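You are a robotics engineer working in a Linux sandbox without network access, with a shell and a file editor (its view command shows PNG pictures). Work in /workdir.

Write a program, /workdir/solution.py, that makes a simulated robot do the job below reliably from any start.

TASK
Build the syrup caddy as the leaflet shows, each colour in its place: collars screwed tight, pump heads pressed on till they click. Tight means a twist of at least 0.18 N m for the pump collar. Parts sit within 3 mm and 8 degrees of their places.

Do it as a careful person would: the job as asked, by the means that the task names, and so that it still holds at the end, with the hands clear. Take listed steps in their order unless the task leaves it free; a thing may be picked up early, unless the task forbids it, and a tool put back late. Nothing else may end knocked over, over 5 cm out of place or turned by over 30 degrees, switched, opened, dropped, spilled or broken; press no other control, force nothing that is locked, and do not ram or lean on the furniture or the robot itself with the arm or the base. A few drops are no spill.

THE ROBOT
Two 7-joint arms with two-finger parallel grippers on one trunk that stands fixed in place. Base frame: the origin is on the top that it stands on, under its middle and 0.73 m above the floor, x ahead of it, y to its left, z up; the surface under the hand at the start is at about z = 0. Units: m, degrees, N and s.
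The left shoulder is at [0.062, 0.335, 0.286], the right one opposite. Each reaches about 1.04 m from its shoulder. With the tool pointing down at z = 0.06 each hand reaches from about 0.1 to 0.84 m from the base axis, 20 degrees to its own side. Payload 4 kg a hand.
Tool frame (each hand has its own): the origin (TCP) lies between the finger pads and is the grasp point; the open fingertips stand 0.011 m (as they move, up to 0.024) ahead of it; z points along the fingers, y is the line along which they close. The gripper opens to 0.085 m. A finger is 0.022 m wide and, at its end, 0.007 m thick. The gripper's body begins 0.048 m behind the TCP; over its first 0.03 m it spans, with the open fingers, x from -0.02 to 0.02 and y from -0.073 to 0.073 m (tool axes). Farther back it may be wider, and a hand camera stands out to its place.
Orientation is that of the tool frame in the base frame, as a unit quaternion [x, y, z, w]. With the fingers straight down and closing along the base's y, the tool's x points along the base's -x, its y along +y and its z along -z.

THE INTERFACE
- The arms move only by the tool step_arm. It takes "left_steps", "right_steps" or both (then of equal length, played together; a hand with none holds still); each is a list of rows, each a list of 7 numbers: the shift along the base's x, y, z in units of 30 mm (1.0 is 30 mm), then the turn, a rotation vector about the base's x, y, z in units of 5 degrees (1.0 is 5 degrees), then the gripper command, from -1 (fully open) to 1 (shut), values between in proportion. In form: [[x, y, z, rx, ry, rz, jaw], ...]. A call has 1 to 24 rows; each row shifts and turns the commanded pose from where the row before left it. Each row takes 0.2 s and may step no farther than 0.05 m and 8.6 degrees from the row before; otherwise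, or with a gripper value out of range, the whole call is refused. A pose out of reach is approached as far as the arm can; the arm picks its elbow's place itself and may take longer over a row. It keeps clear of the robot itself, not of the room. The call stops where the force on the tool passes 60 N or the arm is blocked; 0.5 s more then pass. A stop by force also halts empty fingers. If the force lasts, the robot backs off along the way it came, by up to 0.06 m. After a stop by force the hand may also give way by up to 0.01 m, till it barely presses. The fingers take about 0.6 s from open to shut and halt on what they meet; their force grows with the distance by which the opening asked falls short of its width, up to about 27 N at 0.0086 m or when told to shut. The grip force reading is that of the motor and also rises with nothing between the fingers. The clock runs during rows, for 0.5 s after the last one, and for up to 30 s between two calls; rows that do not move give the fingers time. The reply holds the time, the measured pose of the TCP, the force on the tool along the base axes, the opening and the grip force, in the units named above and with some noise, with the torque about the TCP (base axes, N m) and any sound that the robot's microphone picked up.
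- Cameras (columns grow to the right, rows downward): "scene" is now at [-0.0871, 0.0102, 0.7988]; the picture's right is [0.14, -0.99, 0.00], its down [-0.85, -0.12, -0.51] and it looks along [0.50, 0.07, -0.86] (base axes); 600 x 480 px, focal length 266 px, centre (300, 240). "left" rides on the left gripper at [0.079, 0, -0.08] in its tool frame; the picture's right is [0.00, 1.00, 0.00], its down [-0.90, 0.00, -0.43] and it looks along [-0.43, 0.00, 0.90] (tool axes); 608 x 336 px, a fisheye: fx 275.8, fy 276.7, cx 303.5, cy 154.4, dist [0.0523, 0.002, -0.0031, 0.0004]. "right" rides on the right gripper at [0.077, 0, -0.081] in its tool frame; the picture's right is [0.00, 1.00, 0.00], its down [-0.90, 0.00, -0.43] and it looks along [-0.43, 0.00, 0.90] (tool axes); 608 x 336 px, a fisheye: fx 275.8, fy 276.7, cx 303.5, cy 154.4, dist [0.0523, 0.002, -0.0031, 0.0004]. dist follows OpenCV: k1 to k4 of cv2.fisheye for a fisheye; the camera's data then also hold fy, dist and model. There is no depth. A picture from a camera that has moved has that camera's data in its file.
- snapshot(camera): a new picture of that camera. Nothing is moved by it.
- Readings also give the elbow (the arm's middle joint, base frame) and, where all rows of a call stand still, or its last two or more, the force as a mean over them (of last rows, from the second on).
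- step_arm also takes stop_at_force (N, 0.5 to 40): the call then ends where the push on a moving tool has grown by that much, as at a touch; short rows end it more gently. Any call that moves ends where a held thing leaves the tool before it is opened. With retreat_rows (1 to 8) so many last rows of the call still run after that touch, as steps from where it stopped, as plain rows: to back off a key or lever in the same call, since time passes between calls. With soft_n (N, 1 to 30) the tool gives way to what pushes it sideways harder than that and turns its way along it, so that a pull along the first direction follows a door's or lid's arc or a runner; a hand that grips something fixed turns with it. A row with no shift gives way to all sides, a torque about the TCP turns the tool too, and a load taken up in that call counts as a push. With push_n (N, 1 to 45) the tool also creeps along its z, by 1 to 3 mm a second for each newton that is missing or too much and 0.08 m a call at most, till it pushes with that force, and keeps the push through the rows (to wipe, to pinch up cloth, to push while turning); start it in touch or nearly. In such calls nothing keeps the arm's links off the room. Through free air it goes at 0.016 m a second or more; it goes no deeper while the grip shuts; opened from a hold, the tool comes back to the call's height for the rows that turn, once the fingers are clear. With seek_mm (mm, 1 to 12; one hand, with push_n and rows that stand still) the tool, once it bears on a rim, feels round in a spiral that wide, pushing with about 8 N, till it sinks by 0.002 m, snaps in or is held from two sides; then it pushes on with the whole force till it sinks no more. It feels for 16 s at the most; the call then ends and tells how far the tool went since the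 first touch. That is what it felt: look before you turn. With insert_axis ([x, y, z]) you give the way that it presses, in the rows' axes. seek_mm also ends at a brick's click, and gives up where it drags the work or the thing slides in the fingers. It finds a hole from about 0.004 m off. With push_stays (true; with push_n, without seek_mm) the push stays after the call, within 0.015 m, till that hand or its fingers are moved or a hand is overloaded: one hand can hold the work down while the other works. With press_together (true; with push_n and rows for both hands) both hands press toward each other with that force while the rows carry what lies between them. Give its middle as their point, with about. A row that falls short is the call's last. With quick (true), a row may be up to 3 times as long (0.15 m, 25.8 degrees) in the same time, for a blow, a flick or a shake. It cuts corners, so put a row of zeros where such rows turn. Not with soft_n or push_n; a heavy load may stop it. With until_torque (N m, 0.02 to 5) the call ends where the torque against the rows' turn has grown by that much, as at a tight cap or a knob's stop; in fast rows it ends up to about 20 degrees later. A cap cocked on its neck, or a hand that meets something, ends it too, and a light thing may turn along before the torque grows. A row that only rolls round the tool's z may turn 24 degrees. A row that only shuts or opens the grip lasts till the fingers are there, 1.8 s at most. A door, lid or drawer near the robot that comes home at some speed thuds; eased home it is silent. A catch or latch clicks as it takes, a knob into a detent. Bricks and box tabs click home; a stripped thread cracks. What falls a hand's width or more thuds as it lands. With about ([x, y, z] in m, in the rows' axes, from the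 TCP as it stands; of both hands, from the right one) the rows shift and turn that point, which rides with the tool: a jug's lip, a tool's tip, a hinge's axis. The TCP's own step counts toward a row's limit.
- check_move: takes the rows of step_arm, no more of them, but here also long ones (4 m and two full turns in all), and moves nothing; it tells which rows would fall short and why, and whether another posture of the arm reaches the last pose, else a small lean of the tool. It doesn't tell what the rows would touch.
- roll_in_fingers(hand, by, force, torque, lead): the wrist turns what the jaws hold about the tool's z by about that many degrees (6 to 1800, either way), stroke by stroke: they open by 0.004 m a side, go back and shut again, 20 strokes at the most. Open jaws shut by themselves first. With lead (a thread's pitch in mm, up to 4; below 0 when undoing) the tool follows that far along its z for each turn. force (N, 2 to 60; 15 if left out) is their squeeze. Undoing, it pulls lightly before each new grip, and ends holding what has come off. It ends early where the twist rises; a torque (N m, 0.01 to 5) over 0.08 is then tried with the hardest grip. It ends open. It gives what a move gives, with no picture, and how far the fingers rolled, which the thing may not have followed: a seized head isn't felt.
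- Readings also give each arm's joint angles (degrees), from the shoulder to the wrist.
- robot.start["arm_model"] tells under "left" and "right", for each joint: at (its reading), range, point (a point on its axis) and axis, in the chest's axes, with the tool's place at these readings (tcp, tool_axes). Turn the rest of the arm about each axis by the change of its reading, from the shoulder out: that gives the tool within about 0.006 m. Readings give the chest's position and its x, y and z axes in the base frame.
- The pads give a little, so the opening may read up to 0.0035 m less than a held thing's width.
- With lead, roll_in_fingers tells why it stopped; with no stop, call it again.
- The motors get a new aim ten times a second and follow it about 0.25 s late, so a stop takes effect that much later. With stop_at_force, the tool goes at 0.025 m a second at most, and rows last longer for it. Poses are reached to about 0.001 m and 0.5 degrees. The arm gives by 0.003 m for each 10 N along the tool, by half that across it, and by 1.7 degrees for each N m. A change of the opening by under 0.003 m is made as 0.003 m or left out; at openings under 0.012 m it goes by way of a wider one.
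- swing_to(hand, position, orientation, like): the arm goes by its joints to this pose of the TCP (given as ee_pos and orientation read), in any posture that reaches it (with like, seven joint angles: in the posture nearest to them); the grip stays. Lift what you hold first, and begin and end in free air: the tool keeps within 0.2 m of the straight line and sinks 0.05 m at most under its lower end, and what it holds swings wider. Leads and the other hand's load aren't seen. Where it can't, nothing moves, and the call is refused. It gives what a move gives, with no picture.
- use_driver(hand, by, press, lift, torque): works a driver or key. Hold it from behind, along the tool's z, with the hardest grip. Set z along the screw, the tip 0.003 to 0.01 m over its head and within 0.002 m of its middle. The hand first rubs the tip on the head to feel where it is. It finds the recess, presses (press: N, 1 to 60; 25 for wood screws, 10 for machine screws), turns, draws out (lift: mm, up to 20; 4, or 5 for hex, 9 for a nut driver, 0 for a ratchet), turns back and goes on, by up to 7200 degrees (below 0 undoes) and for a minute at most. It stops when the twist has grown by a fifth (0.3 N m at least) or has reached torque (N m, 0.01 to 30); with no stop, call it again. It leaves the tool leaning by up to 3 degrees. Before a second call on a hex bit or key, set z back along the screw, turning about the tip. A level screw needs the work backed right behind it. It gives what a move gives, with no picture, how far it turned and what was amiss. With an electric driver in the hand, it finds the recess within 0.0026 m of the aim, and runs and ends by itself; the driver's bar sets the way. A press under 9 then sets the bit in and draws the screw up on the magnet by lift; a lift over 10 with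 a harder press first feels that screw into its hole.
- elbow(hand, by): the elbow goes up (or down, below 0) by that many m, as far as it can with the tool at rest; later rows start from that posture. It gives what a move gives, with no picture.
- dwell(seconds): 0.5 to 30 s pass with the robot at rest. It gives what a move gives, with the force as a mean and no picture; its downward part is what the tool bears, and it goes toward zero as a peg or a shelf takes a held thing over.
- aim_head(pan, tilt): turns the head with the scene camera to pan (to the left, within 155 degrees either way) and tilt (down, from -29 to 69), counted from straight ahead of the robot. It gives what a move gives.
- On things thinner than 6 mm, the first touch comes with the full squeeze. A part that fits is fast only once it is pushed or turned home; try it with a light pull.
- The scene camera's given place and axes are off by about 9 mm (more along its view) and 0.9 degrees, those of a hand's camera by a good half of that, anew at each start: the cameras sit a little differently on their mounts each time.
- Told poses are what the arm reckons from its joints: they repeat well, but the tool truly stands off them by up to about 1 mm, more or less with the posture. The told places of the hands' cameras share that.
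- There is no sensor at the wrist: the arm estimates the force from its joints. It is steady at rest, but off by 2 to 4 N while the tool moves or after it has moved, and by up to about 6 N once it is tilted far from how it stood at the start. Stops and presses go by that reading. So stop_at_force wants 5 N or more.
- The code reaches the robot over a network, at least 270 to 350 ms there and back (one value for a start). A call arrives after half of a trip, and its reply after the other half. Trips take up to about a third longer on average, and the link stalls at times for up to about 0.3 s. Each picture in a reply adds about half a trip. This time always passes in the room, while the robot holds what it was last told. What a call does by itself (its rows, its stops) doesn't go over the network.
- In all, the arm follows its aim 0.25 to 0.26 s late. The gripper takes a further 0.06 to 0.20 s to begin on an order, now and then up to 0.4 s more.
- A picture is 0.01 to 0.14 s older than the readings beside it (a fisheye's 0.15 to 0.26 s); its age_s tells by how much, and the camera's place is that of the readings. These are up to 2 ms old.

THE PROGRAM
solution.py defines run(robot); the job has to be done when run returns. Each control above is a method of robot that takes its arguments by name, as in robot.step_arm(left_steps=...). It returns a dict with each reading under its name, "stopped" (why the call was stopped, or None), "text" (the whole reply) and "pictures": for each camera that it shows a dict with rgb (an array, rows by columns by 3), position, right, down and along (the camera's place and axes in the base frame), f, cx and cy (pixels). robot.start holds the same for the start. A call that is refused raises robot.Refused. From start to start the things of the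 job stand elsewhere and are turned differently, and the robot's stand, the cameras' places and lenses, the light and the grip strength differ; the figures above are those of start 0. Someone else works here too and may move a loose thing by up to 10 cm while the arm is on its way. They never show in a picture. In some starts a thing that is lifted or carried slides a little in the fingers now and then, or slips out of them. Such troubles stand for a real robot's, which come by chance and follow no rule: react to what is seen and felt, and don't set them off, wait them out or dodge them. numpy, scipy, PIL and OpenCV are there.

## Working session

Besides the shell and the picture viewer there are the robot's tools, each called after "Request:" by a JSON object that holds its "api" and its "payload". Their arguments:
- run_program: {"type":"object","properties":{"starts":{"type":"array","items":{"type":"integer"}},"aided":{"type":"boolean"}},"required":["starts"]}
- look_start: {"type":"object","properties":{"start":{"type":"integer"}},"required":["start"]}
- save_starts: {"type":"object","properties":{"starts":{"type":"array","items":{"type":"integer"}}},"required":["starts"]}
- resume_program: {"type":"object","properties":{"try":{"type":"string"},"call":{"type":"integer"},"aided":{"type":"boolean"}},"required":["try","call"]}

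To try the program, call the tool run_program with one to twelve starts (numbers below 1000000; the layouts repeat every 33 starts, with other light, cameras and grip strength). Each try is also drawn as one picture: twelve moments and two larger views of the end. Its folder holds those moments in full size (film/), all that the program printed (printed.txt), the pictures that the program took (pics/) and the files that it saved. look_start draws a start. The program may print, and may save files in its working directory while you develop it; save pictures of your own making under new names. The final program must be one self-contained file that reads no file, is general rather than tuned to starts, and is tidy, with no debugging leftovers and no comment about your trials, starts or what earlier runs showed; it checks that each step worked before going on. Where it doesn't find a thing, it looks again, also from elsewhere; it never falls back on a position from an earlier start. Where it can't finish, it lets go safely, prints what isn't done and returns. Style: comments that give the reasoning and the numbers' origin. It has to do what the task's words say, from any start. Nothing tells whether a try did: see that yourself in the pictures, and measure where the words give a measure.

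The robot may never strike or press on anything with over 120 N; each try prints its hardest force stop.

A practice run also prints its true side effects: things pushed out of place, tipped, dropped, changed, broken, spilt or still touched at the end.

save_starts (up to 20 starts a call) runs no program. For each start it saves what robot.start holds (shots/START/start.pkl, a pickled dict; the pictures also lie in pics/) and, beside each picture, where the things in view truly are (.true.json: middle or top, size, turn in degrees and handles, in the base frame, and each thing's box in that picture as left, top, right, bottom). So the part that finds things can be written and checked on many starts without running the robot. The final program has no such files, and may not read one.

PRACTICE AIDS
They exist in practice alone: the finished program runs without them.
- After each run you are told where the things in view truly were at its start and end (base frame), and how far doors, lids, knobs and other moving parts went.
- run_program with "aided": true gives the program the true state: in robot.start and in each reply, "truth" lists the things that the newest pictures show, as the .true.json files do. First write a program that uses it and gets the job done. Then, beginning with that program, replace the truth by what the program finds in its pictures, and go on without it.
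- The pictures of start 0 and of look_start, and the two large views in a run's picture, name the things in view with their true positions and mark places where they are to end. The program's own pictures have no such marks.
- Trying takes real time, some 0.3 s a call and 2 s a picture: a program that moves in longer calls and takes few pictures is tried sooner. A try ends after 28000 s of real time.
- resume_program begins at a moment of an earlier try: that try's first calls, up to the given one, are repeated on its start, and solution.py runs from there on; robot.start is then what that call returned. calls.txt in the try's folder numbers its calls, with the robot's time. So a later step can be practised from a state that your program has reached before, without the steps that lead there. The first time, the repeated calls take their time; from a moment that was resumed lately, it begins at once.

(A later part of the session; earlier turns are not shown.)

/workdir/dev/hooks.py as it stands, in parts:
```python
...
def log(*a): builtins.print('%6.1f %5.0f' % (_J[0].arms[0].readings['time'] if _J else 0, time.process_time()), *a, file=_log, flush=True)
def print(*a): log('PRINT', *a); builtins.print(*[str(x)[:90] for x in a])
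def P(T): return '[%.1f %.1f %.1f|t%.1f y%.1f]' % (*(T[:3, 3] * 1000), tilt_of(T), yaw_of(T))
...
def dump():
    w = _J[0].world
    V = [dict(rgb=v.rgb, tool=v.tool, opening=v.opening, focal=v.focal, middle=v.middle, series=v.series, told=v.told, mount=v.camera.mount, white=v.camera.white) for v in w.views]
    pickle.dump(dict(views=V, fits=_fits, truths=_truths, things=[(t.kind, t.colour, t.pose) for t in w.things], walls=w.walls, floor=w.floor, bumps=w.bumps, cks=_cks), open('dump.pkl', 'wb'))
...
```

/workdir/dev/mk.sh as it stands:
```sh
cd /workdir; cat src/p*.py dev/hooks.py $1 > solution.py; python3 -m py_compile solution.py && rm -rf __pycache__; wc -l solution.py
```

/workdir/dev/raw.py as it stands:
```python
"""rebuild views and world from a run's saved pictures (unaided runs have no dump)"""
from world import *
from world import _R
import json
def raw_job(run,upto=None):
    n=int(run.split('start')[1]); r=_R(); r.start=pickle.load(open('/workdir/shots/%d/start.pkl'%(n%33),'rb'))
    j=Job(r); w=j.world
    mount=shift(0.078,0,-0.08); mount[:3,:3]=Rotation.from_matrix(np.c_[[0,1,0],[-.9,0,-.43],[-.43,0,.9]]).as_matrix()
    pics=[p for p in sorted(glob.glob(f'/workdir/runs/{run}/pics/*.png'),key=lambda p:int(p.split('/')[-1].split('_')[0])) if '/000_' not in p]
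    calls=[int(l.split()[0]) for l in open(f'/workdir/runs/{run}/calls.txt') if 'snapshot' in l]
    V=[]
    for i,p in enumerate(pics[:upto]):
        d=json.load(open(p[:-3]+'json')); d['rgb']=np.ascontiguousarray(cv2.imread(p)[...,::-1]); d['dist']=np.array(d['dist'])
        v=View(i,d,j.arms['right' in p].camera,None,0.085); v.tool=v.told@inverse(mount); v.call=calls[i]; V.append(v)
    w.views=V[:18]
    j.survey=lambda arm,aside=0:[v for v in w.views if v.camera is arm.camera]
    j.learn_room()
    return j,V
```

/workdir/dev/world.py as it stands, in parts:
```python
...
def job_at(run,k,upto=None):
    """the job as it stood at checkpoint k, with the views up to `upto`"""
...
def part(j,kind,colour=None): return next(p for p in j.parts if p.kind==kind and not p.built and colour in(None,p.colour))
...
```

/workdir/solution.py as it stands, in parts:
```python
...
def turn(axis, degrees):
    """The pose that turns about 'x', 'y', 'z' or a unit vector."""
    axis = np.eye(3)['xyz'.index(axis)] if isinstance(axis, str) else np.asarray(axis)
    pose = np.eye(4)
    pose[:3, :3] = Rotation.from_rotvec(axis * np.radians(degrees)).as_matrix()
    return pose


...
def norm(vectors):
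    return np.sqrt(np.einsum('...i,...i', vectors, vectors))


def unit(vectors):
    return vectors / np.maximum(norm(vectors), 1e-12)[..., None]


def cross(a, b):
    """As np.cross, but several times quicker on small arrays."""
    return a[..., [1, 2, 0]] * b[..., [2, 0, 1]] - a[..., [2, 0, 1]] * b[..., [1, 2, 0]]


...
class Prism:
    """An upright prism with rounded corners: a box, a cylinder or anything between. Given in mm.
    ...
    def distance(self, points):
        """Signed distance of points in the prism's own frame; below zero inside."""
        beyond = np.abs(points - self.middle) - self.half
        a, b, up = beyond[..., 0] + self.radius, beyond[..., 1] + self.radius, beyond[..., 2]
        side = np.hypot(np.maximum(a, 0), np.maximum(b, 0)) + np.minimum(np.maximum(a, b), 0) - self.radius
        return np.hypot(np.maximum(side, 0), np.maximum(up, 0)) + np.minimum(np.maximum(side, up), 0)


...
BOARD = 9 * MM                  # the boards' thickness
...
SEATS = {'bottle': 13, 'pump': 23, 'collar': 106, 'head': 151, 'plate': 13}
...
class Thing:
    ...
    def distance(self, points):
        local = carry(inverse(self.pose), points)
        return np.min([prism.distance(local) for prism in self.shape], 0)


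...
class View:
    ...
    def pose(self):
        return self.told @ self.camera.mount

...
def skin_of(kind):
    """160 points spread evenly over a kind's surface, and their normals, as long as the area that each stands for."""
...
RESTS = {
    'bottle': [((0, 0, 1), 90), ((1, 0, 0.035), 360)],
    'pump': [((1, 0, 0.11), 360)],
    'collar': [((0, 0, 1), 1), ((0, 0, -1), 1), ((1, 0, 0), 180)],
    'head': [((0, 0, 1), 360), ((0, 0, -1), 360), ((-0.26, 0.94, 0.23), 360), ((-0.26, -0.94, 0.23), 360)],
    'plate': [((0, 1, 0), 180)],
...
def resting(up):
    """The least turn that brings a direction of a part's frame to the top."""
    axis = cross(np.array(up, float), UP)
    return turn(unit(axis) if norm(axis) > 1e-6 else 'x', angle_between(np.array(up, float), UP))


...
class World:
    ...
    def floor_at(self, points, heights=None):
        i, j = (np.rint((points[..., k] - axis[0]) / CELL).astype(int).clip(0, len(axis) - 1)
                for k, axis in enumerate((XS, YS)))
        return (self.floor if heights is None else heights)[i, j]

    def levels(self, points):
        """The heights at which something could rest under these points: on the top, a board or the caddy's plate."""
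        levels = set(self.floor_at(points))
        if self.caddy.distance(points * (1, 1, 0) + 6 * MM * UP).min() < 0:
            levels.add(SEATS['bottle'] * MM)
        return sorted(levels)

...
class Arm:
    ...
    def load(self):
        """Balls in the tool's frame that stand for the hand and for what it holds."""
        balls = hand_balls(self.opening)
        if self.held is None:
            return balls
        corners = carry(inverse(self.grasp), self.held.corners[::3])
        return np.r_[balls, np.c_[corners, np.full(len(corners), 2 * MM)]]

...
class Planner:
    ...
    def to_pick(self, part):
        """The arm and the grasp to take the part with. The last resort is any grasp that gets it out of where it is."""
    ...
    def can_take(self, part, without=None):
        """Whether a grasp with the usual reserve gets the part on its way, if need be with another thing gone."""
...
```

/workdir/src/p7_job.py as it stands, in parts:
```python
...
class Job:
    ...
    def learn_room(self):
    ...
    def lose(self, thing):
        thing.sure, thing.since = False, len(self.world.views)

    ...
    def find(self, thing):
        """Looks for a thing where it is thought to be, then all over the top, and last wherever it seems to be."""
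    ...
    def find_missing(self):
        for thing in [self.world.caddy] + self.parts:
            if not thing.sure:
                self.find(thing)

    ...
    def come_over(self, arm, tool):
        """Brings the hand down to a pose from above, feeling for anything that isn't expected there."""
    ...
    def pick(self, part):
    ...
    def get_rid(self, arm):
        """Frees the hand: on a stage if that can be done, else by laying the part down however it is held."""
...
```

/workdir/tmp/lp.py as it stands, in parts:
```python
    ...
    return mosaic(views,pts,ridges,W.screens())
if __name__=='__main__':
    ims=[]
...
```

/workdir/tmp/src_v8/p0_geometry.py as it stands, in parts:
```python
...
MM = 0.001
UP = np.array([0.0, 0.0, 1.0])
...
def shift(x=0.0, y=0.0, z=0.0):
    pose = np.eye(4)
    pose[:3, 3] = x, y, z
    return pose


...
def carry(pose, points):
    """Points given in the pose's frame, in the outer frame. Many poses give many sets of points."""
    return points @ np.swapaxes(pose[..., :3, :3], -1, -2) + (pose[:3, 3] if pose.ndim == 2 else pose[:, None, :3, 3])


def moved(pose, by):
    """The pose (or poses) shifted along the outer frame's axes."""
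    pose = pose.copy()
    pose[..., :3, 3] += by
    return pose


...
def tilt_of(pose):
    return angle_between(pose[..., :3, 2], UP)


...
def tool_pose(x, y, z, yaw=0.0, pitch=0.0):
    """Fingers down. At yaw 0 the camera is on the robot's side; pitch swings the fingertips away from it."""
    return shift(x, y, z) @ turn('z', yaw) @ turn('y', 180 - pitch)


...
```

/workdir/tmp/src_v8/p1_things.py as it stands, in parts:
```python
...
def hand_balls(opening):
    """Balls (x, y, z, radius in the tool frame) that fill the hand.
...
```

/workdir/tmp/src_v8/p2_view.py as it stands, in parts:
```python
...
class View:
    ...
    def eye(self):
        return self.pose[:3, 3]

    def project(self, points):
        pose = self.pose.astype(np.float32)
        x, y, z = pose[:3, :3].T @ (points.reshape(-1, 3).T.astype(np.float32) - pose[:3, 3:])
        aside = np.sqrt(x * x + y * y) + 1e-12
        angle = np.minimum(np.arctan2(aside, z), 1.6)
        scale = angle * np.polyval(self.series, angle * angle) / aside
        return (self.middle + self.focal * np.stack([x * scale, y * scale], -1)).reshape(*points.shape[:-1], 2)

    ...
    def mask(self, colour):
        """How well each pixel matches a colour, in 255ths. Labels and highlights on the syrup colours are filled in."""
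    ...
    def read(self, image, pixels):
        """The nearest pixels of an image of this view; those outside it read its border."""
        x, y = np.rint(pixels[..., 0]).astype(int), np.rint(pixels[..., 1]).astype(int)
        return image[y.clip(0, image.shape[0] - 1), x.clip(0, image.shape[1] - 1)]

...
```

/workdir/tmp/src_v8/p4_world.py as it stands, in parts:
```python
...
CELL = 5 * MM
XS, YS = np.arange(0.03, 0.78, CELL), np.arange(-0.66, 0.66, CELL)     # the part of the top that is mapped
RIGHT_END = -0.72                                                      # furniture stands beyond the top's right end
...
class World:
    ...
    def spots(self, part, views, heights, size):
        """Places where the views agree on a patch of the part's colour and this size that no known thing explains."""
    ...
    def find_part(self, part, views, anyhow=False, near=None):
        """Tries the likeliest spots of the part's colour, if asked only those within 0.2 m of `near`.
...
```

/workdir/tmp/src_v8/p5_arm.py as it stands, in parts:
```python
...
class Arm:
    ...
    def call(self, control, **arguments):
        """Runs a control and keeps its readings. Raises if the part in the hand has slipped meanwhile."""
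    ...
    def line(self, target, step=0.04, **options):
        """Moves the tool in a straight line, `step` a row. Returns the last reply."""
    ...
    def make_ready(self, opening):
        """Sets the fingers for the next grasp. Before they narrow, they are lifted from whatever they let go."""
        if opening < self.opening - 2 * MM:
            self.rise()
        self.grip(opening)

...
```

```bash
cd /workdir; cat > dev/drag0.py <<'E'


# ---- drag experiment (development only) ----
def _tr(p):
    x = [x for x in _truth.get('t') or [] if 'name plate' in x['name'] and p.colour in x['name']]
    return (np.round(x[0]['centre'], 4), x[0]['yaw'], x[0]['tilt']) if x else None
def build(self):
    self.learn_room(); self.find_missing()
    p = self.parts[-1]; arm = self.pick(p); arm.astray = True; self.get_rid(arm); self.find(p)
    log('EXP lying', P(p.pose), _tr(p))
    for k, (yaw, pitch, way, mode) in enumerate([(0, 0, (0, 1), 'pos2'), (0, 0, (0, -1), 'push6'), (0, 30, (0, 1), 'pos2'), (0, 30, (-1, 0), 'pos3'), (0, 30, (1, 0), 'push8'), (90, 45, (0, -1), 'pos3'), (0, 0, (0, 1), 'pos5')]):
        if tilt_of(p.pose) < 60: log('EXP standing'); arm.make_ready(0)
        c = p.centre; tool = tool_pose(c[0], c[1], c[2] + .002, yaw, pitch) @ shift(z=-.024)
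        low = carry(tool, hand_balls(0)[:, :3])[:, 2] - hand_balls(0)[:, 3]; tool = moved(tool, (c[2] + .002 - low.min()) * UP)
        arm.make_ready(0); self.come_over(arm, moved(tool, .012 * UP))
        arm.line(moved(tool, -.006 * UP), step=.0015, stop_at_force=5)
        log('EXP touched', mode, ((arm.tool - tool)[:3, 3] * 1000).round(1))
        by = np.r_[way, 0] * .04
        if mode[:3] == 'pos':
            arm.line(moved(arm.tool, -int(mode[3:]) * MM * UP)); 
            rows = [np.r_[by / 10 / .03, 0, 0, 0, 1].tolist()] * 10
            arm.call('step_arm', **{arm.name + '_steps': rows})
        else:
            rows = [np.r_[by / 10 / .03, 0, 0, 0, 1].tolist()] * 10
            arm.call('step_arm', **{arm.name + '_steps': rows}, push_n=int(mode[4:]))
        log('EXP dragged', ((arm.tool - tool)[:3, 3] * 1000).round(1))
        arm.line(moved(arm.tool, .02 * UP)); self.lose(p); p.pose = moved(p.pose, by); self.find(p)
        log('EXP after', yaw, pitch, way, mode, ((p.centre - c) * 1000).round(1), _tr(p))
Job.build = build
E
sh dev/mk.sh dev/drag0.py
```

```text
2489 solution.py
```

Request:
{"api": "run_program", "payload": {"starts": [3], "aided": true}}

```text
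start 3: the program ran to its end; ended at 489 s after 169 calls; force stops 0; side effects: none; picture: runs/038_start3/film.png
truly, at the start (base frame, m): syrup caddy middle [0.354, 0.02, 0.023], turned -105.0 degrees; lime pump bottle middle [0.238, 0.435, 0.053], turned -179.0 degrees; syrup pump middle [0.254, -0.215, 0.078], turned -90.0 degrees; lime name plate middle [0.34, -0.334, 0.027], turned -90.0 degrees; mango pump bottle middle [0.438, 0.417, 0.062], turned 32.0 degrees; syrup pump middle [0.34, -0.215, 0.078], turned -90.0 degrees; mango name plate middle [0.426, -0.334, 0.027], turned -90.0 degrees; ginger pump bottle middle [0.349, 0.398, 0.062], turned -10.0 degrees; syrup pump middle [0.426, -0.215, 0.078], turned -90.0 degrees; ginger name plate middle [0.254, -0.334, 0.027], turned -90.0 degrees; pump collar middle [0.286, 0.228, 0.02], turned -168.0 degrees; pump head middle [0.495, -0.393, 0.012], turned 75.0 degrees; pump collar middle [0.428, 0.327, 0.02], turned -77.0 degrees; pump head middle [0.108, -0.175, 0.012], turned 66.0 degrees; pump collar middle [0.627, 0.269, 0.011], turned -77.0 degrees; pump head middle [0.339, -0.272, 0.021], turned -90.0 degrees
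truly, at the end (base frame, m): syrup caddy middle [0.354, 0.02, 0.023], turned -105.0 degrees; lime pump bottle middle [0.238, 0.435, 0.053], turned -179.0 degrees; syrup pump middle [0.254, -0.215, 0.078], turned -89.0 degrees; lime name plate middle [0.34, -0.334, 0.027], turned -90.0 degrees; mango pump bottle middle [0.438, 0.417, 0.062], turned 32.0 degrees; syrup pump middle [0.34, -0.215, 0.078], turned -90.0 degrees; mango name plate middle [0.426, -0.334, 0.027], turned -90.0 degrees; ginger pump bottle middle [0.349, 0.398, 0.062], turned -10.0 degrees; syrup pump middle [0.426, -0.215, 0.078], turned -90.0 degrees; ginger name plate middle [0.207, -0.049, 0.002], turned 180.0 degrees; pump collar middle [0.286, 0.228, 0.02], turned -168.0 degrees; pump head middle [0.495, -0.393, 0.012], turned 75.0 degrees; pump collar middle [0.428, 0.327, 0.02], turned -77.0 degrees; pump head middle [0.108, -0.175, 0.012], turned 66.0 degrees; pump head middle [0.339, -0.272, 0.021], turned -90.0 degrees
Stopped: the left hand was stopped: stopped in row 2 (left hand): the force on the tool ch bottle (lime), bottle (mango), bottle (ginger), pump (lime), pump (mango), pump (ginger),
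```

```bash
cd /workdir; grep -n "EXP\|PRINT" runs/038_start3/log.txt | cut -c1-200; W=170 sh dev/L 038_start3 230 500 'swing_to|fit|look_at|recognise' | head -70
```

```text
81: 207.4    47 EXP lying [171.4 -60.8 1.0|t0.2 y-0.7] (array([ 0.17 , -0.062,  0.018]), 180.0, 0)
82: 207.4    47 EXP standing
89: 230.5    47 EXP touched pos2 [-0.3 -0.7 13.6]
92: 234.3    47 EXP dragged [ 0.2 40.2 11.1]
103: 263.6    48 EXP after 0 0 (0, 1) pos2 [ -1.2   9.4 -16.7] (array([ 0.17 , -0.053,  0.002]), 180.0, 90)
110: 287.8    48 EXP touched push6 [-0.2  0.2 -1.7]
112: 290.6    48 EXP dragged [  0.6 -40.3  -1.7]
122: 310.0    49 EXP after 0 0 (0, -1) push6 [ -0.3 -36.2   0.5] (array([ 0.17 , -0.089,  0.002]), 180.0, 90)
129: 331.8    50 EXP touched pos2 [-0.1  0.1 -0.7]
132: 338.1    50 EXP dragged [-0.6 38.7 -0.9]
142: 366.8    51 EXP after 0 30 (0, 1) pos2 [ 0.7 39.4 -0.5] (array([ 0.17 , -0.049,  0.002]), 180.0, 90)
149: 391.0    51 EXP touched pos3 [ 0.  -0.  -0.4]
152: 393.1    51 EXP dragged [ 0.1 -0.2 -0.5]
162: 412.0    52 EXP after 0 30 (-1, 0) pos3 [-0.9  0.4  0.3] (array([ 0.17 , -0.049,  0.002]), 180.0, 90)
169: 440.2    52 EXP touched push8 [-0.4 -0.3 -0.5]
171: 443.0    52 EXP dragged [40.  -0.2 -0.5]
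181: 463.4    54 EXP after 0 30 (1, 0) push8 [37.1 -0.3  0.1] (array([ 0.207, -0.049,  0.002]), 180.0, 90)
188: 483.2    54 PRINT Stopped: the left hand was stopped: stopped in row 2 (left hand): the force on the tool changed by as much as was asked; the commanded pose now lies on the row's line, as far al
230 83 st l {14, sf: 5} [171.0 -61.5 59.7|t179.5 y-179.9] F [1.1, 1.3, 2.9] w 0.0 stopped in row 4 (left hand): the force on the tool changed by as much as was asked; the
230 EXP touched pos2 [-0.3 -0.7 13.6]
231 84 st l {1} [171.0 -61.1 59.6|t179.8 y-179.9] F [1.3, 0.7, 5.1] w 0.0 
234 85 st l {10} [171.5 -20.6 57.2|t179.8 y-179.9] F [1.1, 0.5, 0.3] w 0.0 
234 EXP dragged [ 0.2 40.2 11.1]
235 86 st l {1} [170.7 -20.6 77.2|t179.9 y-179.9] F [1.4, -0.2, 0.0] w 0.0 
235 > find (ginger plate)
237 87 st l {4} [171.5 -20.6 198.6|t179.8 y-179.9] F [-0.3, 1.0, -1.1] w 0.0 
263 EXP after 0 0 (0, 1) pos2 [ -1.2   9.4 -16.7] (array([ 0.17 , -0.053,  0.002]), 180.0, 90)
266 96 st l {1} [349.8 309.7 660.1|t145.2 y-0.3] F [1.3, -0.1, 0.2] w 0.0 
283 99 st l {24, sf: 12} [170.1 -51.1 58.5|t179.9 y180.0] F [1.5, -0.3, 0.7] w 0.0 
284 100 st l {3, sf: 12} [170.1 -51.7 41.4|t179.9 y180.0] F [0.7, 0.8, 0.4] w 0.0 
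287 101 st l {12, sf: 5} [169.9 -51.2 27.7|t179.9 y180.0] F [1.5, 1.6, 0.8] w 0.0 stopped in row 11 (left hand): the force on the tool changed by as much as was asked; th
287 EXP touched push6 [-0.2  0.2 -1.7]
290 102 st l {10, 'push_n': 6} [170.7 -91.7 27.7|t179.9 y179.9] F [0.6, 2.9, 4.9] w 0.0 
290 EXP dragged [  0.6 -40.3  -1.7]
291 103 st l {1} [169.9 -91.4 45.6|t180.0 y180.0] F [1.9, -0.1, 0.5] w 0.0 
291 > find (ginger plate)
293 104 st l {4} [170.4 -91.3 198.0|t179.9 y180.0] F [1.0, -0.1, -0.5] w 0.0 
310 EXP after 0 0 (0, -1) push6 [ -0.3 -36.2   0.5] (array([ 0.17 , -0.089,  0.002]), 180.0, 90)
312 112 st l {1} [350.2 310.1 660.1|t144.8 y-0.0] F [1.6, -0.4, -0.5] w 0.0 
327 115 st l {24, sf: 12} [157.5 -88.0 54.6|t150.1 y179.7] F [1.0, 0.8, 1.4] w 0.0 
328 116 st l {2, sf: 12} [157.9 -87.7 43.0|t150.1 y179.7] F [0.9, 1.3, 2.2] w 0.0 
331 117 st l {12, sf: 5} [157.7 -87.5 30.3|t150.1 y179.7] F [1.1, 1.0, 1.4] w 0.0 stopped in row 12 (left hand): the force on the tool changed by as much as was asked; th
331 EXP touched pos2 [-0.1  0.1 -0.7]
332 118 st l {1} [157.7 -87.7 30.2|t150.0 y179.8] F [0.8, 1.7, 5.5] w 0.0 
338 119 st l {10} [157.2 -48.9 30.1|t150.0 y179.7] F [1.5, -1.1, 4.8] w 0.0 
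338 EXP dragged [-0.6 38.7 -0.9]
339 120 st l {1} [157.8 -47.4 47.6|t150.1 y179.7] F [1.7, 0.4, 0.0] w 0.0 
339 > find (ginger plate)
340 121 st l {4} [157.8 -47.3 199.4|t150.2 y179.7] F [2.2, 0.0, 0.8] w 0.0 
366 EXP after 0 30 (0, 1) pos2 [ 0.7 39.4 -0.5] (array([ 0.17 , -0.049,  0.002]), 180.0, 90)
369 129 st l {1} [349.5 310.2 660.2|t144.8 y-0.2] F [2.3, 0.4, 0.6] w 0.0 
384 132 st l {24, sf: 12} [158.9 -48.0 59.2|t149.9 y180.0] F [1.3, 0.4, 1.3] w 0.0 
386 133 st l {3, sf: 12} [158.7 -48.2 42.6|t149.9 y180.0] F [1.6, 0.9, 1.7] w 0.0 
391 134 st l {13, sf: 5} [158.5 -48.3 30.2|t150.0 y180.0] F [1.1, 0.6, 0.7] w 0.0 stopped in row 12 (left hand): the force on the tool changed by as much as was asked; th
391 EXP touched pos3 [ 0.  -0.  -0.4]
392 135 st l {1} [158.6 -48.5 30.1|t149.7 y-179.9] F [1.1, 1.9, 7.5] w 0.0 
393 136 st l {10} [158.6 -48.5 30.1|t149.7 y-179.9] F [1.1, 1.8, 7.4] w 0.0 
393 EXP dragged [ 0.1 -0.2 -0.5]
394 137 st l {1} [157.9 -48.6 47.0|t150.0 y180.0] F [1.9, 0.0, -0.3] w 0.0 
394 > find (ginger plate)
395 138 st l {4} [157.4 -48.1 199.6|t150.1 y-180.0] F [1.8, 0.6, 0.9] w 0.0 
412 EXP after 0 30 (-1, 0) pos3 [-0.9  0.4  0.3] (array([ 0.17 , -0.049,  0.002]), 180.0, 90)
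414 146 st l {1} [350.2 310.4 659.7|t145.0 y0.0] F [1.6, 0.5, 1.3] w 0.0 
432 149 st l {24, sf: 12} [158.0 -47.3 59.6|t150.1 y179.9] F [1.1, 1.0, 0.8] w 0.0 
434 150 st l {3, sf: 12} [157.1 -47.4 42.1|t150.1 y179.9] F [0.8, 0.2, 0.6] w 0.0 
440 151 st l {12, sf: 5} [157.1 -48.1 30.3|t150.1 y179.9] F [1.5, 0.1, 2.7] w 0.0 stopped in row 11 (left hand): the force on the tool changed by as much as was asked; th
440 EXP touched push8 [-0.4 -0.3 -0.5]
443 152 st l {10, 'push_n': 8} [197.5 -48.0 30.3|t150.1 y180.0] F [0.2, 0.0, 3.8] w 0.0 
443 EXP dragged [40.  -0.2 -0.5]
444 153 st l {1} [198.6 -47.3 49.0|t150.1 y179.9] F [0.6, 0.9, 0.7] w 0.0 
444 > find (ginger plate)
445 154 st l {4} [197.8 -47.7 199.5|t150.2 y180.0] F [1.8, 0.3, 0.1] w 0.0 
463 EXP after 0 30 (1, 0) push8 [37.1 -0.3  0.1] (array([ 0.207, -0.049,  0.002]), 180.0, 90)
465 162 st l {1} [349.8 310.3 660.3|t145.1 y-0.1] F [1.8, 0.1, 0.4] w 0.0 
480 165 st l {24, sf: 12} [206.7 -66.8 55.3|t136.7 y-89.5] F [-1.4, 0.4, 5.0] w 0.0 
481 166 st l {2, sf: 12} [207.0 -69.7 47.9|t139.2 y-88.8] F [-2.4, 1.3, 12.7] w 0.0 
483 167 st l {2, sf: 12} [207.3 -69.7 49.4|t139.4 y-89.1] F [-0.2, -1.0, 0.3] w 0.0 stopped in row 2 (left hand): the force on the tool changed by as much as was asked; t
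483 PRINT Stopped: the left hand was stopped: stopped in row 2 (left hand): the force on the tool changed by as much as was asked; the commanded pose now lies on the row'
484 168 st l {4} [206.6 -69.5 197.5|t138.8 y-89.3] F [0.2, -0.4, -1.4] w 0.0 
488 end
```

```bash
cd /workdir; cp tmp/final_037.py solution.py; ls runs/*/dump.pkl | sed 's/runs.//; s/.dump.pkl//' | tr '\n' ' '
cat > dev/hem.py <<'E'
"""how often is a fallen part without a grasp"""
from world import *
def state(run,kind):
    D=load(run)
    for k,c in enumerate(D['cks']):
        if all(t[5] for t in c['things'] if t[9]>=0 and list(SEATS).index(t[0])<list(SEATS).index(kind)): break
    return job_at(run,k)[0]
def fallen(j,p,rng,home):
    w=j.world; goal=(w.caddy.pose@p.seat)[:3,3]
    while True:
        f=rng.uniform(0,1); xy=(home*(1-f)+goal*f)[:2]+rng.normal(size=2)*.06
        up,_=RESTS[p.kind][rng.integers(len(RESTS[p.kind]))]
        rest=turn('z',rng.uniform(0,360))@resting(up)@(turn('y',180*rng.integers(2))@turn('z',180*rng.integers(2)) if p.kind=='plate' else shift())@shift(*-p.middle)
        rest=moved(rest,-carry(rest,p.corners)[:,2].min()*UP); pose=moved(rest,np.r_[xy,0]); c=carry(pose,p.middle)
        z=max(w.levels(c[None])); pose=moved(pose,z*UP); sk=carry(pose,skin_of(p.kind)[0])
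        if w.floor_at(sk).max()>z+1e-4:
            if p.kind!='plate': continue
            ring=Prism(0,0,2).corners/MM; uphill=w.floor_at(c+.7*p.reach*ring)@ring
            if norm(uphill)<BOARD: continue
            c=carry(pose,p.middle); pose=moved(shift(*c)@turn(unit(cross(uphill,UP)),15)@shift(*-c)@pose,.0055*UP); sk=carry(pose,skin_of(p.kind)[0])
            if (sk[:,2]-w.floor_at(sk)).min()<-.002: continue
        if min(t.distance(sk).min() for t in w.things if t is not p)>-.0002: return pose
if __name__=='__main__':
    kind=sys.argv[1]; out=[]
    for run in sys.argv[2:]:
        j=state(run,kind); rng=np.random.default_rng(1); res=''
        ps=[p for p in j.parts if p.kind==kind and not p.built]; t0=time.time()
        for n in range(20):
            p=ps[n%len(ps)]; old=p.pose; p.pose=fallen(j,p,rng,old[:3,3]); j.planner.bold=False
            r='.' if j.planner.can_take(p) else 'N'
            if r=='N':
                j.planner.bold=True
                try: j.planner.to_pick(p); r='b'
                except NoWay: pass
            res+=r; out.append((run,j.parts.index(p),p.pose,r)); p.pose=old
        print(run,res,'%.0fs'%(time.time()-t0),flush=True)
    pickle.dump(out,open(f'/workdir/tmp/hem_{kind}.pkl','wb'))
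E
cd dev; R="019_start132 019_start135 019_start137 019_start140 020_start145 020_start150"; (timeout 550 python3 hem.py plate $R > ../tmp/o1.txt 2>&1 &) ; timeout 550 python3 hem.py head $R; sleep 5; cat ../tmp/o1.txt
```

```text
010_start0 011_start0 011_start2 011_start20 011_start3 012_start2 013_start0 013_start14 013_start16 013_start2 013_start20 013_start3 014_start0 014_start1 014_start11 014_start12 014_start24 014_start30 014_start4 014_start5 014_start6 014_start8 015_start0 015_start30 015_start36 015_start40 015_start42 015_start43 015_start46 015_start47 015_start48 015_start50 015_start51 015_start52 016_start20 016_start21 016_start22 016_start23 016_start25 016_start26 016_start27 016_start28 016_start29 016_start31 016_start32 016_start42 017_start106 017_start112 017_start33 017_start34 017_start55 017_start66 017_start67 017_start69 017_start70 017_start73 017_start79 017_start88 018_start108 018_start39 018_start41 018_start68 018_start71 018_start76 018_start77 018_start80 018_start82 018_start83 018_start84 018_start85 019_start132 019_start133 019_start134 019_start135 019_start136 019_start137 019_start138 019_start139 019_start140 019_start141 019_start142 019_start143 020_start144 020_start145 020_start146 020_start147 020_start148 020_start149 020_start150 020_start151 020_start152 020_start153 020_start154 020_start169 021_start136 021_start146 025_start158 026_start161 026_start62 035_start155 035_start188 035_start3 035_start6 036_start188 036_start3 036_start6 038_start3 019_start132 .b...b.............. 59s
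019_start135 .....b........b.bN.. 63s
019_start137 .............b...... 62s
019_start140 .....b..........b.b. 59s
020_start145 ......bb..b......bN. 59s
020_start150 .b.....b....b.....bb 56s
019_start132 .................... 18s
019_start135 ..b...............b. 16s
019_start137 ......N............. 18s
019_start140 ......N....b........ 22s
020_start145 ...b.....b.......... 18s
020_start150 ..bN.........b.N.... 19s
```

```bash
cd /workdir/dev; cat > rear.py <<'E'
from hem import *
j=state('019_start135','head'); p=[p for p in j.parts if p.kind=='head'][1]; rng=np.random.default_rng(0); w=j.world
print(j.arms[0].chain.limits.round(2), j.arms[1].chain.shoulder)
for x in (-.08,-.036,0.02):
    res=''
    for y in (-.55,-.45,-.282,-.2,-.12,.12,.2,.282,.42):
        up,_=RESTS['head'][2]; rest=turn('z',rng.uniform(0,360))@resting(up)@shift(*-p.middle); rest=moved(rest,-carry(rest,p.corners)[:,2].min()*UP)
        p.pose=moved(rest,np.r_[x,y,0]); j.planner.bold=False
        r='.' if j.planner.can_take(p) else 'N'
        if r=='N':
            j.planner.bold=True
            try: j.planner.to_pick(p); r='b'
            except NoWay: pass
        if r!='N': a,g=j.planner.to_pick(p); r+=a.name[0]+'%d'%(180-tilt_of(p.pose@g.pose))
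        res+='%8s'%r
    print(x,res,flush=True)
E
python3 rear.py
```

```text
[[-3.05 -2.2  -3.05  0.03 -3.05 -2.04 -3.05]
 [ 3.05  2.2   3.05  2.53  3.05  2.04  3.05]] [ 0.05992058 -0.33529715  0.2858    ]
-0.08     .r13    .r19    br43    .r19    .r15    .l15    br43    br32    bl32
-0.036     .r15    br46    br36    .l20    .r19    br43    bl43       N    bl46
0.02     .r13    br36       N    br43    .l13    .r19    .r19    bl45    bl46
```

```bash
cd /workdir; python3 - <<'E'
import cv2,numpy as np,glob
ims=[]
for n in (195,196,197,199,200,202):
    f=sorted(glob.glob(f'runs/037_start{n}/film/*.png'))[-1]; im=cv2.imread(f); ims.append(cv2.resize(im,(500,400)))
cv2.imwrite('tmp/z.png',np.vstack([np.hstack(ims[:3]),np.hstack(ims[3:])]))
E
```

```text
(no output)
```

View /workdir/tmp/z.png

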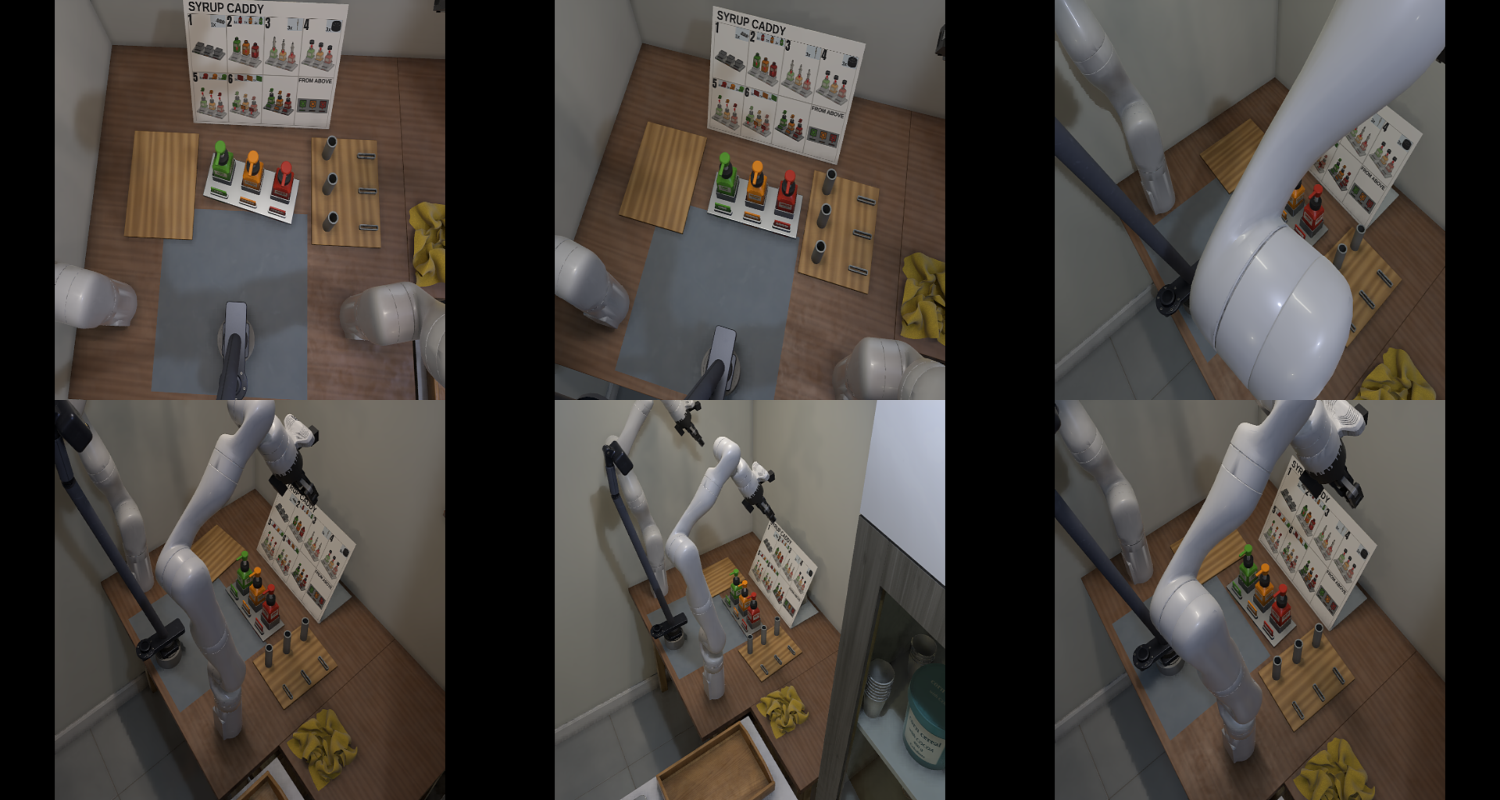

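```bash
cd /workdir; sed -i 's/XS, YS = np.arange(0.03, 0.78, CELL), np.arange(-0.66, 0.66, CELL)     #/XS, YS = np.arange(-0.12, 0.78, CELL), np.arange(-0.66, 0.66, CELL)    #/' src/p4_world.py; grep -n "XS" src/*.py | cut -c1-150; cd dev; cat > t1.py <<'E'
from raw import *
j,V=raw_job('037_start201',130); w=j.world
print(w.walls,[(str(p),P(p.pose)) for p in j.parts if p.kind=='head'])
for p in j.parts:
    if p.kind in('bottle','pump','collar') or p.kind=='head' and p.colour!='mango': p.pose=w.caddy.pose@p.seat; p.built=True
p=part(j,'head','mango'); vs=[v for v in V if v.call>372][:26]; w.things.remove(p)
print([v.call for v in vs])
T=np.array([-.036,-.282,.012])
for v in vs:
    px=v.project(T); print(v.call,v.eye.round(2),px.round(),v.read(v.clear,px[None]),v.read(v.mask('mango'),px[None]),norm(v.eye-T).round(2))
print(w.spots(p,vs,(0.016,),.035))
print(w.find_part(p,vs))
E
python3 t1.py
```

```text
src/p4_world.py:6:XS, YS = np.arange(-0.12, 0.78, CELL), np.arange(-0.66, 0.66, CELL)    # the part of the top that is mapped
src/p4_world.py:64:    return score[i, j], moved(thing.pose, np.array([XS[i], YS[j], 0]))
src/p4_world.py:80:        self.floor = np.zeros((len(XS), len(YS)))       # heights of the top and the boards
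src/p4_world.py:130:        grey = mosaic(self.views, grid(XS, YS, [0.0])[:, :, 0], matching('grey'), screens)
src/p4_world.py:137:        self.walls = (wall(XS, grey[:, beside].mean(1), self.leaflet.pose[0, 3] + 0.1),
src/p4_world.py:138:                      wall(YS, grey[(XS > 0.2) & (XS < 0.65)].mean(0), self.leaflet.pose[1, 3] + 0.3))
src/p4_world.py:139:        points = grid(XS, YS, [BOARD])[:, :, 0]
src/p4_world.py:154:                for k, axis in enumerate((XS, YS)))
src/p4_world.py:199:            points = grid(XS, YS, [prisms[0].corners[-1, 2]])[:, :, 0]
src/p4_world.py:213:            guesses.append((score[i, j], shift(XS[i], YS[j]) @ turn('z', yaw)))
src/p4_world.py:231:        share = np.mean([mosaic(views, grid(XS, YS, [z])[:, :, 0], matching(colour), alike, True) for z in heights], 0)
src/p4_world.py:235:        places = np.c_[XS[peaks[:, 0]], YS[peaks[:, 1]], np.full(len(peaks), np.mean(heights))]
src/p4_world.py:380:        points = grid(XS, YS, [9 * MM])[:, :, 0] + self.floor[..., None] * UP
(np.float64(0.7100000000000007), np.float64(0.500000000000001)) [('lime head', '[481.8 -391.2 0.7|t0.2 y-16.8]'), ('mango head', '[95.9 -170.4 1.0|t0.1 y-24.7]'), ('ginger head', '[351.3 -273.1 8.8|t0.1 y179.0]')]
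[375, 377, 379, 381, 383, 385, 387, 389, 391, 393, 395, 397, 399, 401, 403, 405, 407, 410, 414, 416, 418, 420, 422, 424, 426, 428]
375 [ 0.28 -0.02  0.26] [302. 175.] [1] [255] 0.48
377 [ 0.28 -0.33  0.26] [423. 119.] [1] [0] 0.4
379 [ 0.25 -0.17  0.29] [379. 183.] [1] [255] 0.41
381 [-0.06 -0.17  0.29] [184. -12.] [0] [0] 0.3
383 [ 0.08 -0.1   0.31] [185. 173.] [1] [255] 0.37
385 [0.14 0.07 0.26] [234. 163.] [1] [255] 0.46
387 [ 0.32 -0.08  0.29] [ 157. -316.] [0] [0] 0.49
389 [ 0.32 -0.1   0.35] [ 164. -196.] [0] [0] 0.53
391 [ 0.27 -0.04  0.33] [ 193. -149.] [0] [0] 0.5
393 [ 0.34 -0.28  0.38] [ 248. -205.] [0] [0] 0.53
395 [0.4  0.08 0.33] [-14.  76.] [0] [0] 0.65
397 [ 0.34 -0.14  0.37] [ 93. 159.] [1] [255] 0.54
399 [ 0.44 -0.29  0.37] [261. 288.] [1] [0] 0.59
401 [ 0.38 -0.09  0.35] [437. 257.] [0] [255] 0.57
403 [ 0.38 -0.28  0.35] [567. -77.] [0] [0] 0.54
405 [ 0.28 -0.32  0.26] [423. 119.] [1] [0] 0.4
407 [ 0.28 -0.02  0.26] [302. 175.] [1] [255] 0.48
410 [-0.14 -0.17  0.26] [184.   8.] [1] [255] 0.29
414 [0.32 0.08 0.29] [ -51. -186.] [0] [0] 0.58
416 [0.32 0.1  0.36] [  54. -151.] [0] [0] 0.63
418 [0.27 0.05 0.33] [ 45. -29.] [0] [0] 0.55
420 [0.34 0.28 0.39] [  34. -168.] [0] [0] 0.77
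422 [ 0.4  -0.07  0.33] [ 494. -274.] [0] [0] 0.58
424 [0.34 0.14 0.38] [ 548. -156.] [0] [0] 0.67
426 [0.44 0.29 0.38] [563. 225.] [1] [96] 0.83
428 [0.38 0.09 0.36] [441. 284.] [0] [255] 0.66
[[-0.025 -0.28   0.016]
 [ 0.225 -0.445  0.016]
 [ 0.02  -0.53   0.016]
 [ 0.435 -0.385  0.016]]
(array([[-9.86917474e-01,  1.61222530e-01, -1.09301543e-03,
        -2.45790102e-02],
       [ 1.61225378e-01,  9.86911652e-01, -3.43050053e-03,
        -2.85039451e-01],
       [ 5.25635692e-04, -3.56184275e-03, -9.99993518e-01,
         2.35426291e-02],
       [ 0.00000000e+00,  0.00000000e+00,  0.00000000e+00,
         1.00000000e+00]]), np.float64(0.6684719502504675))
```

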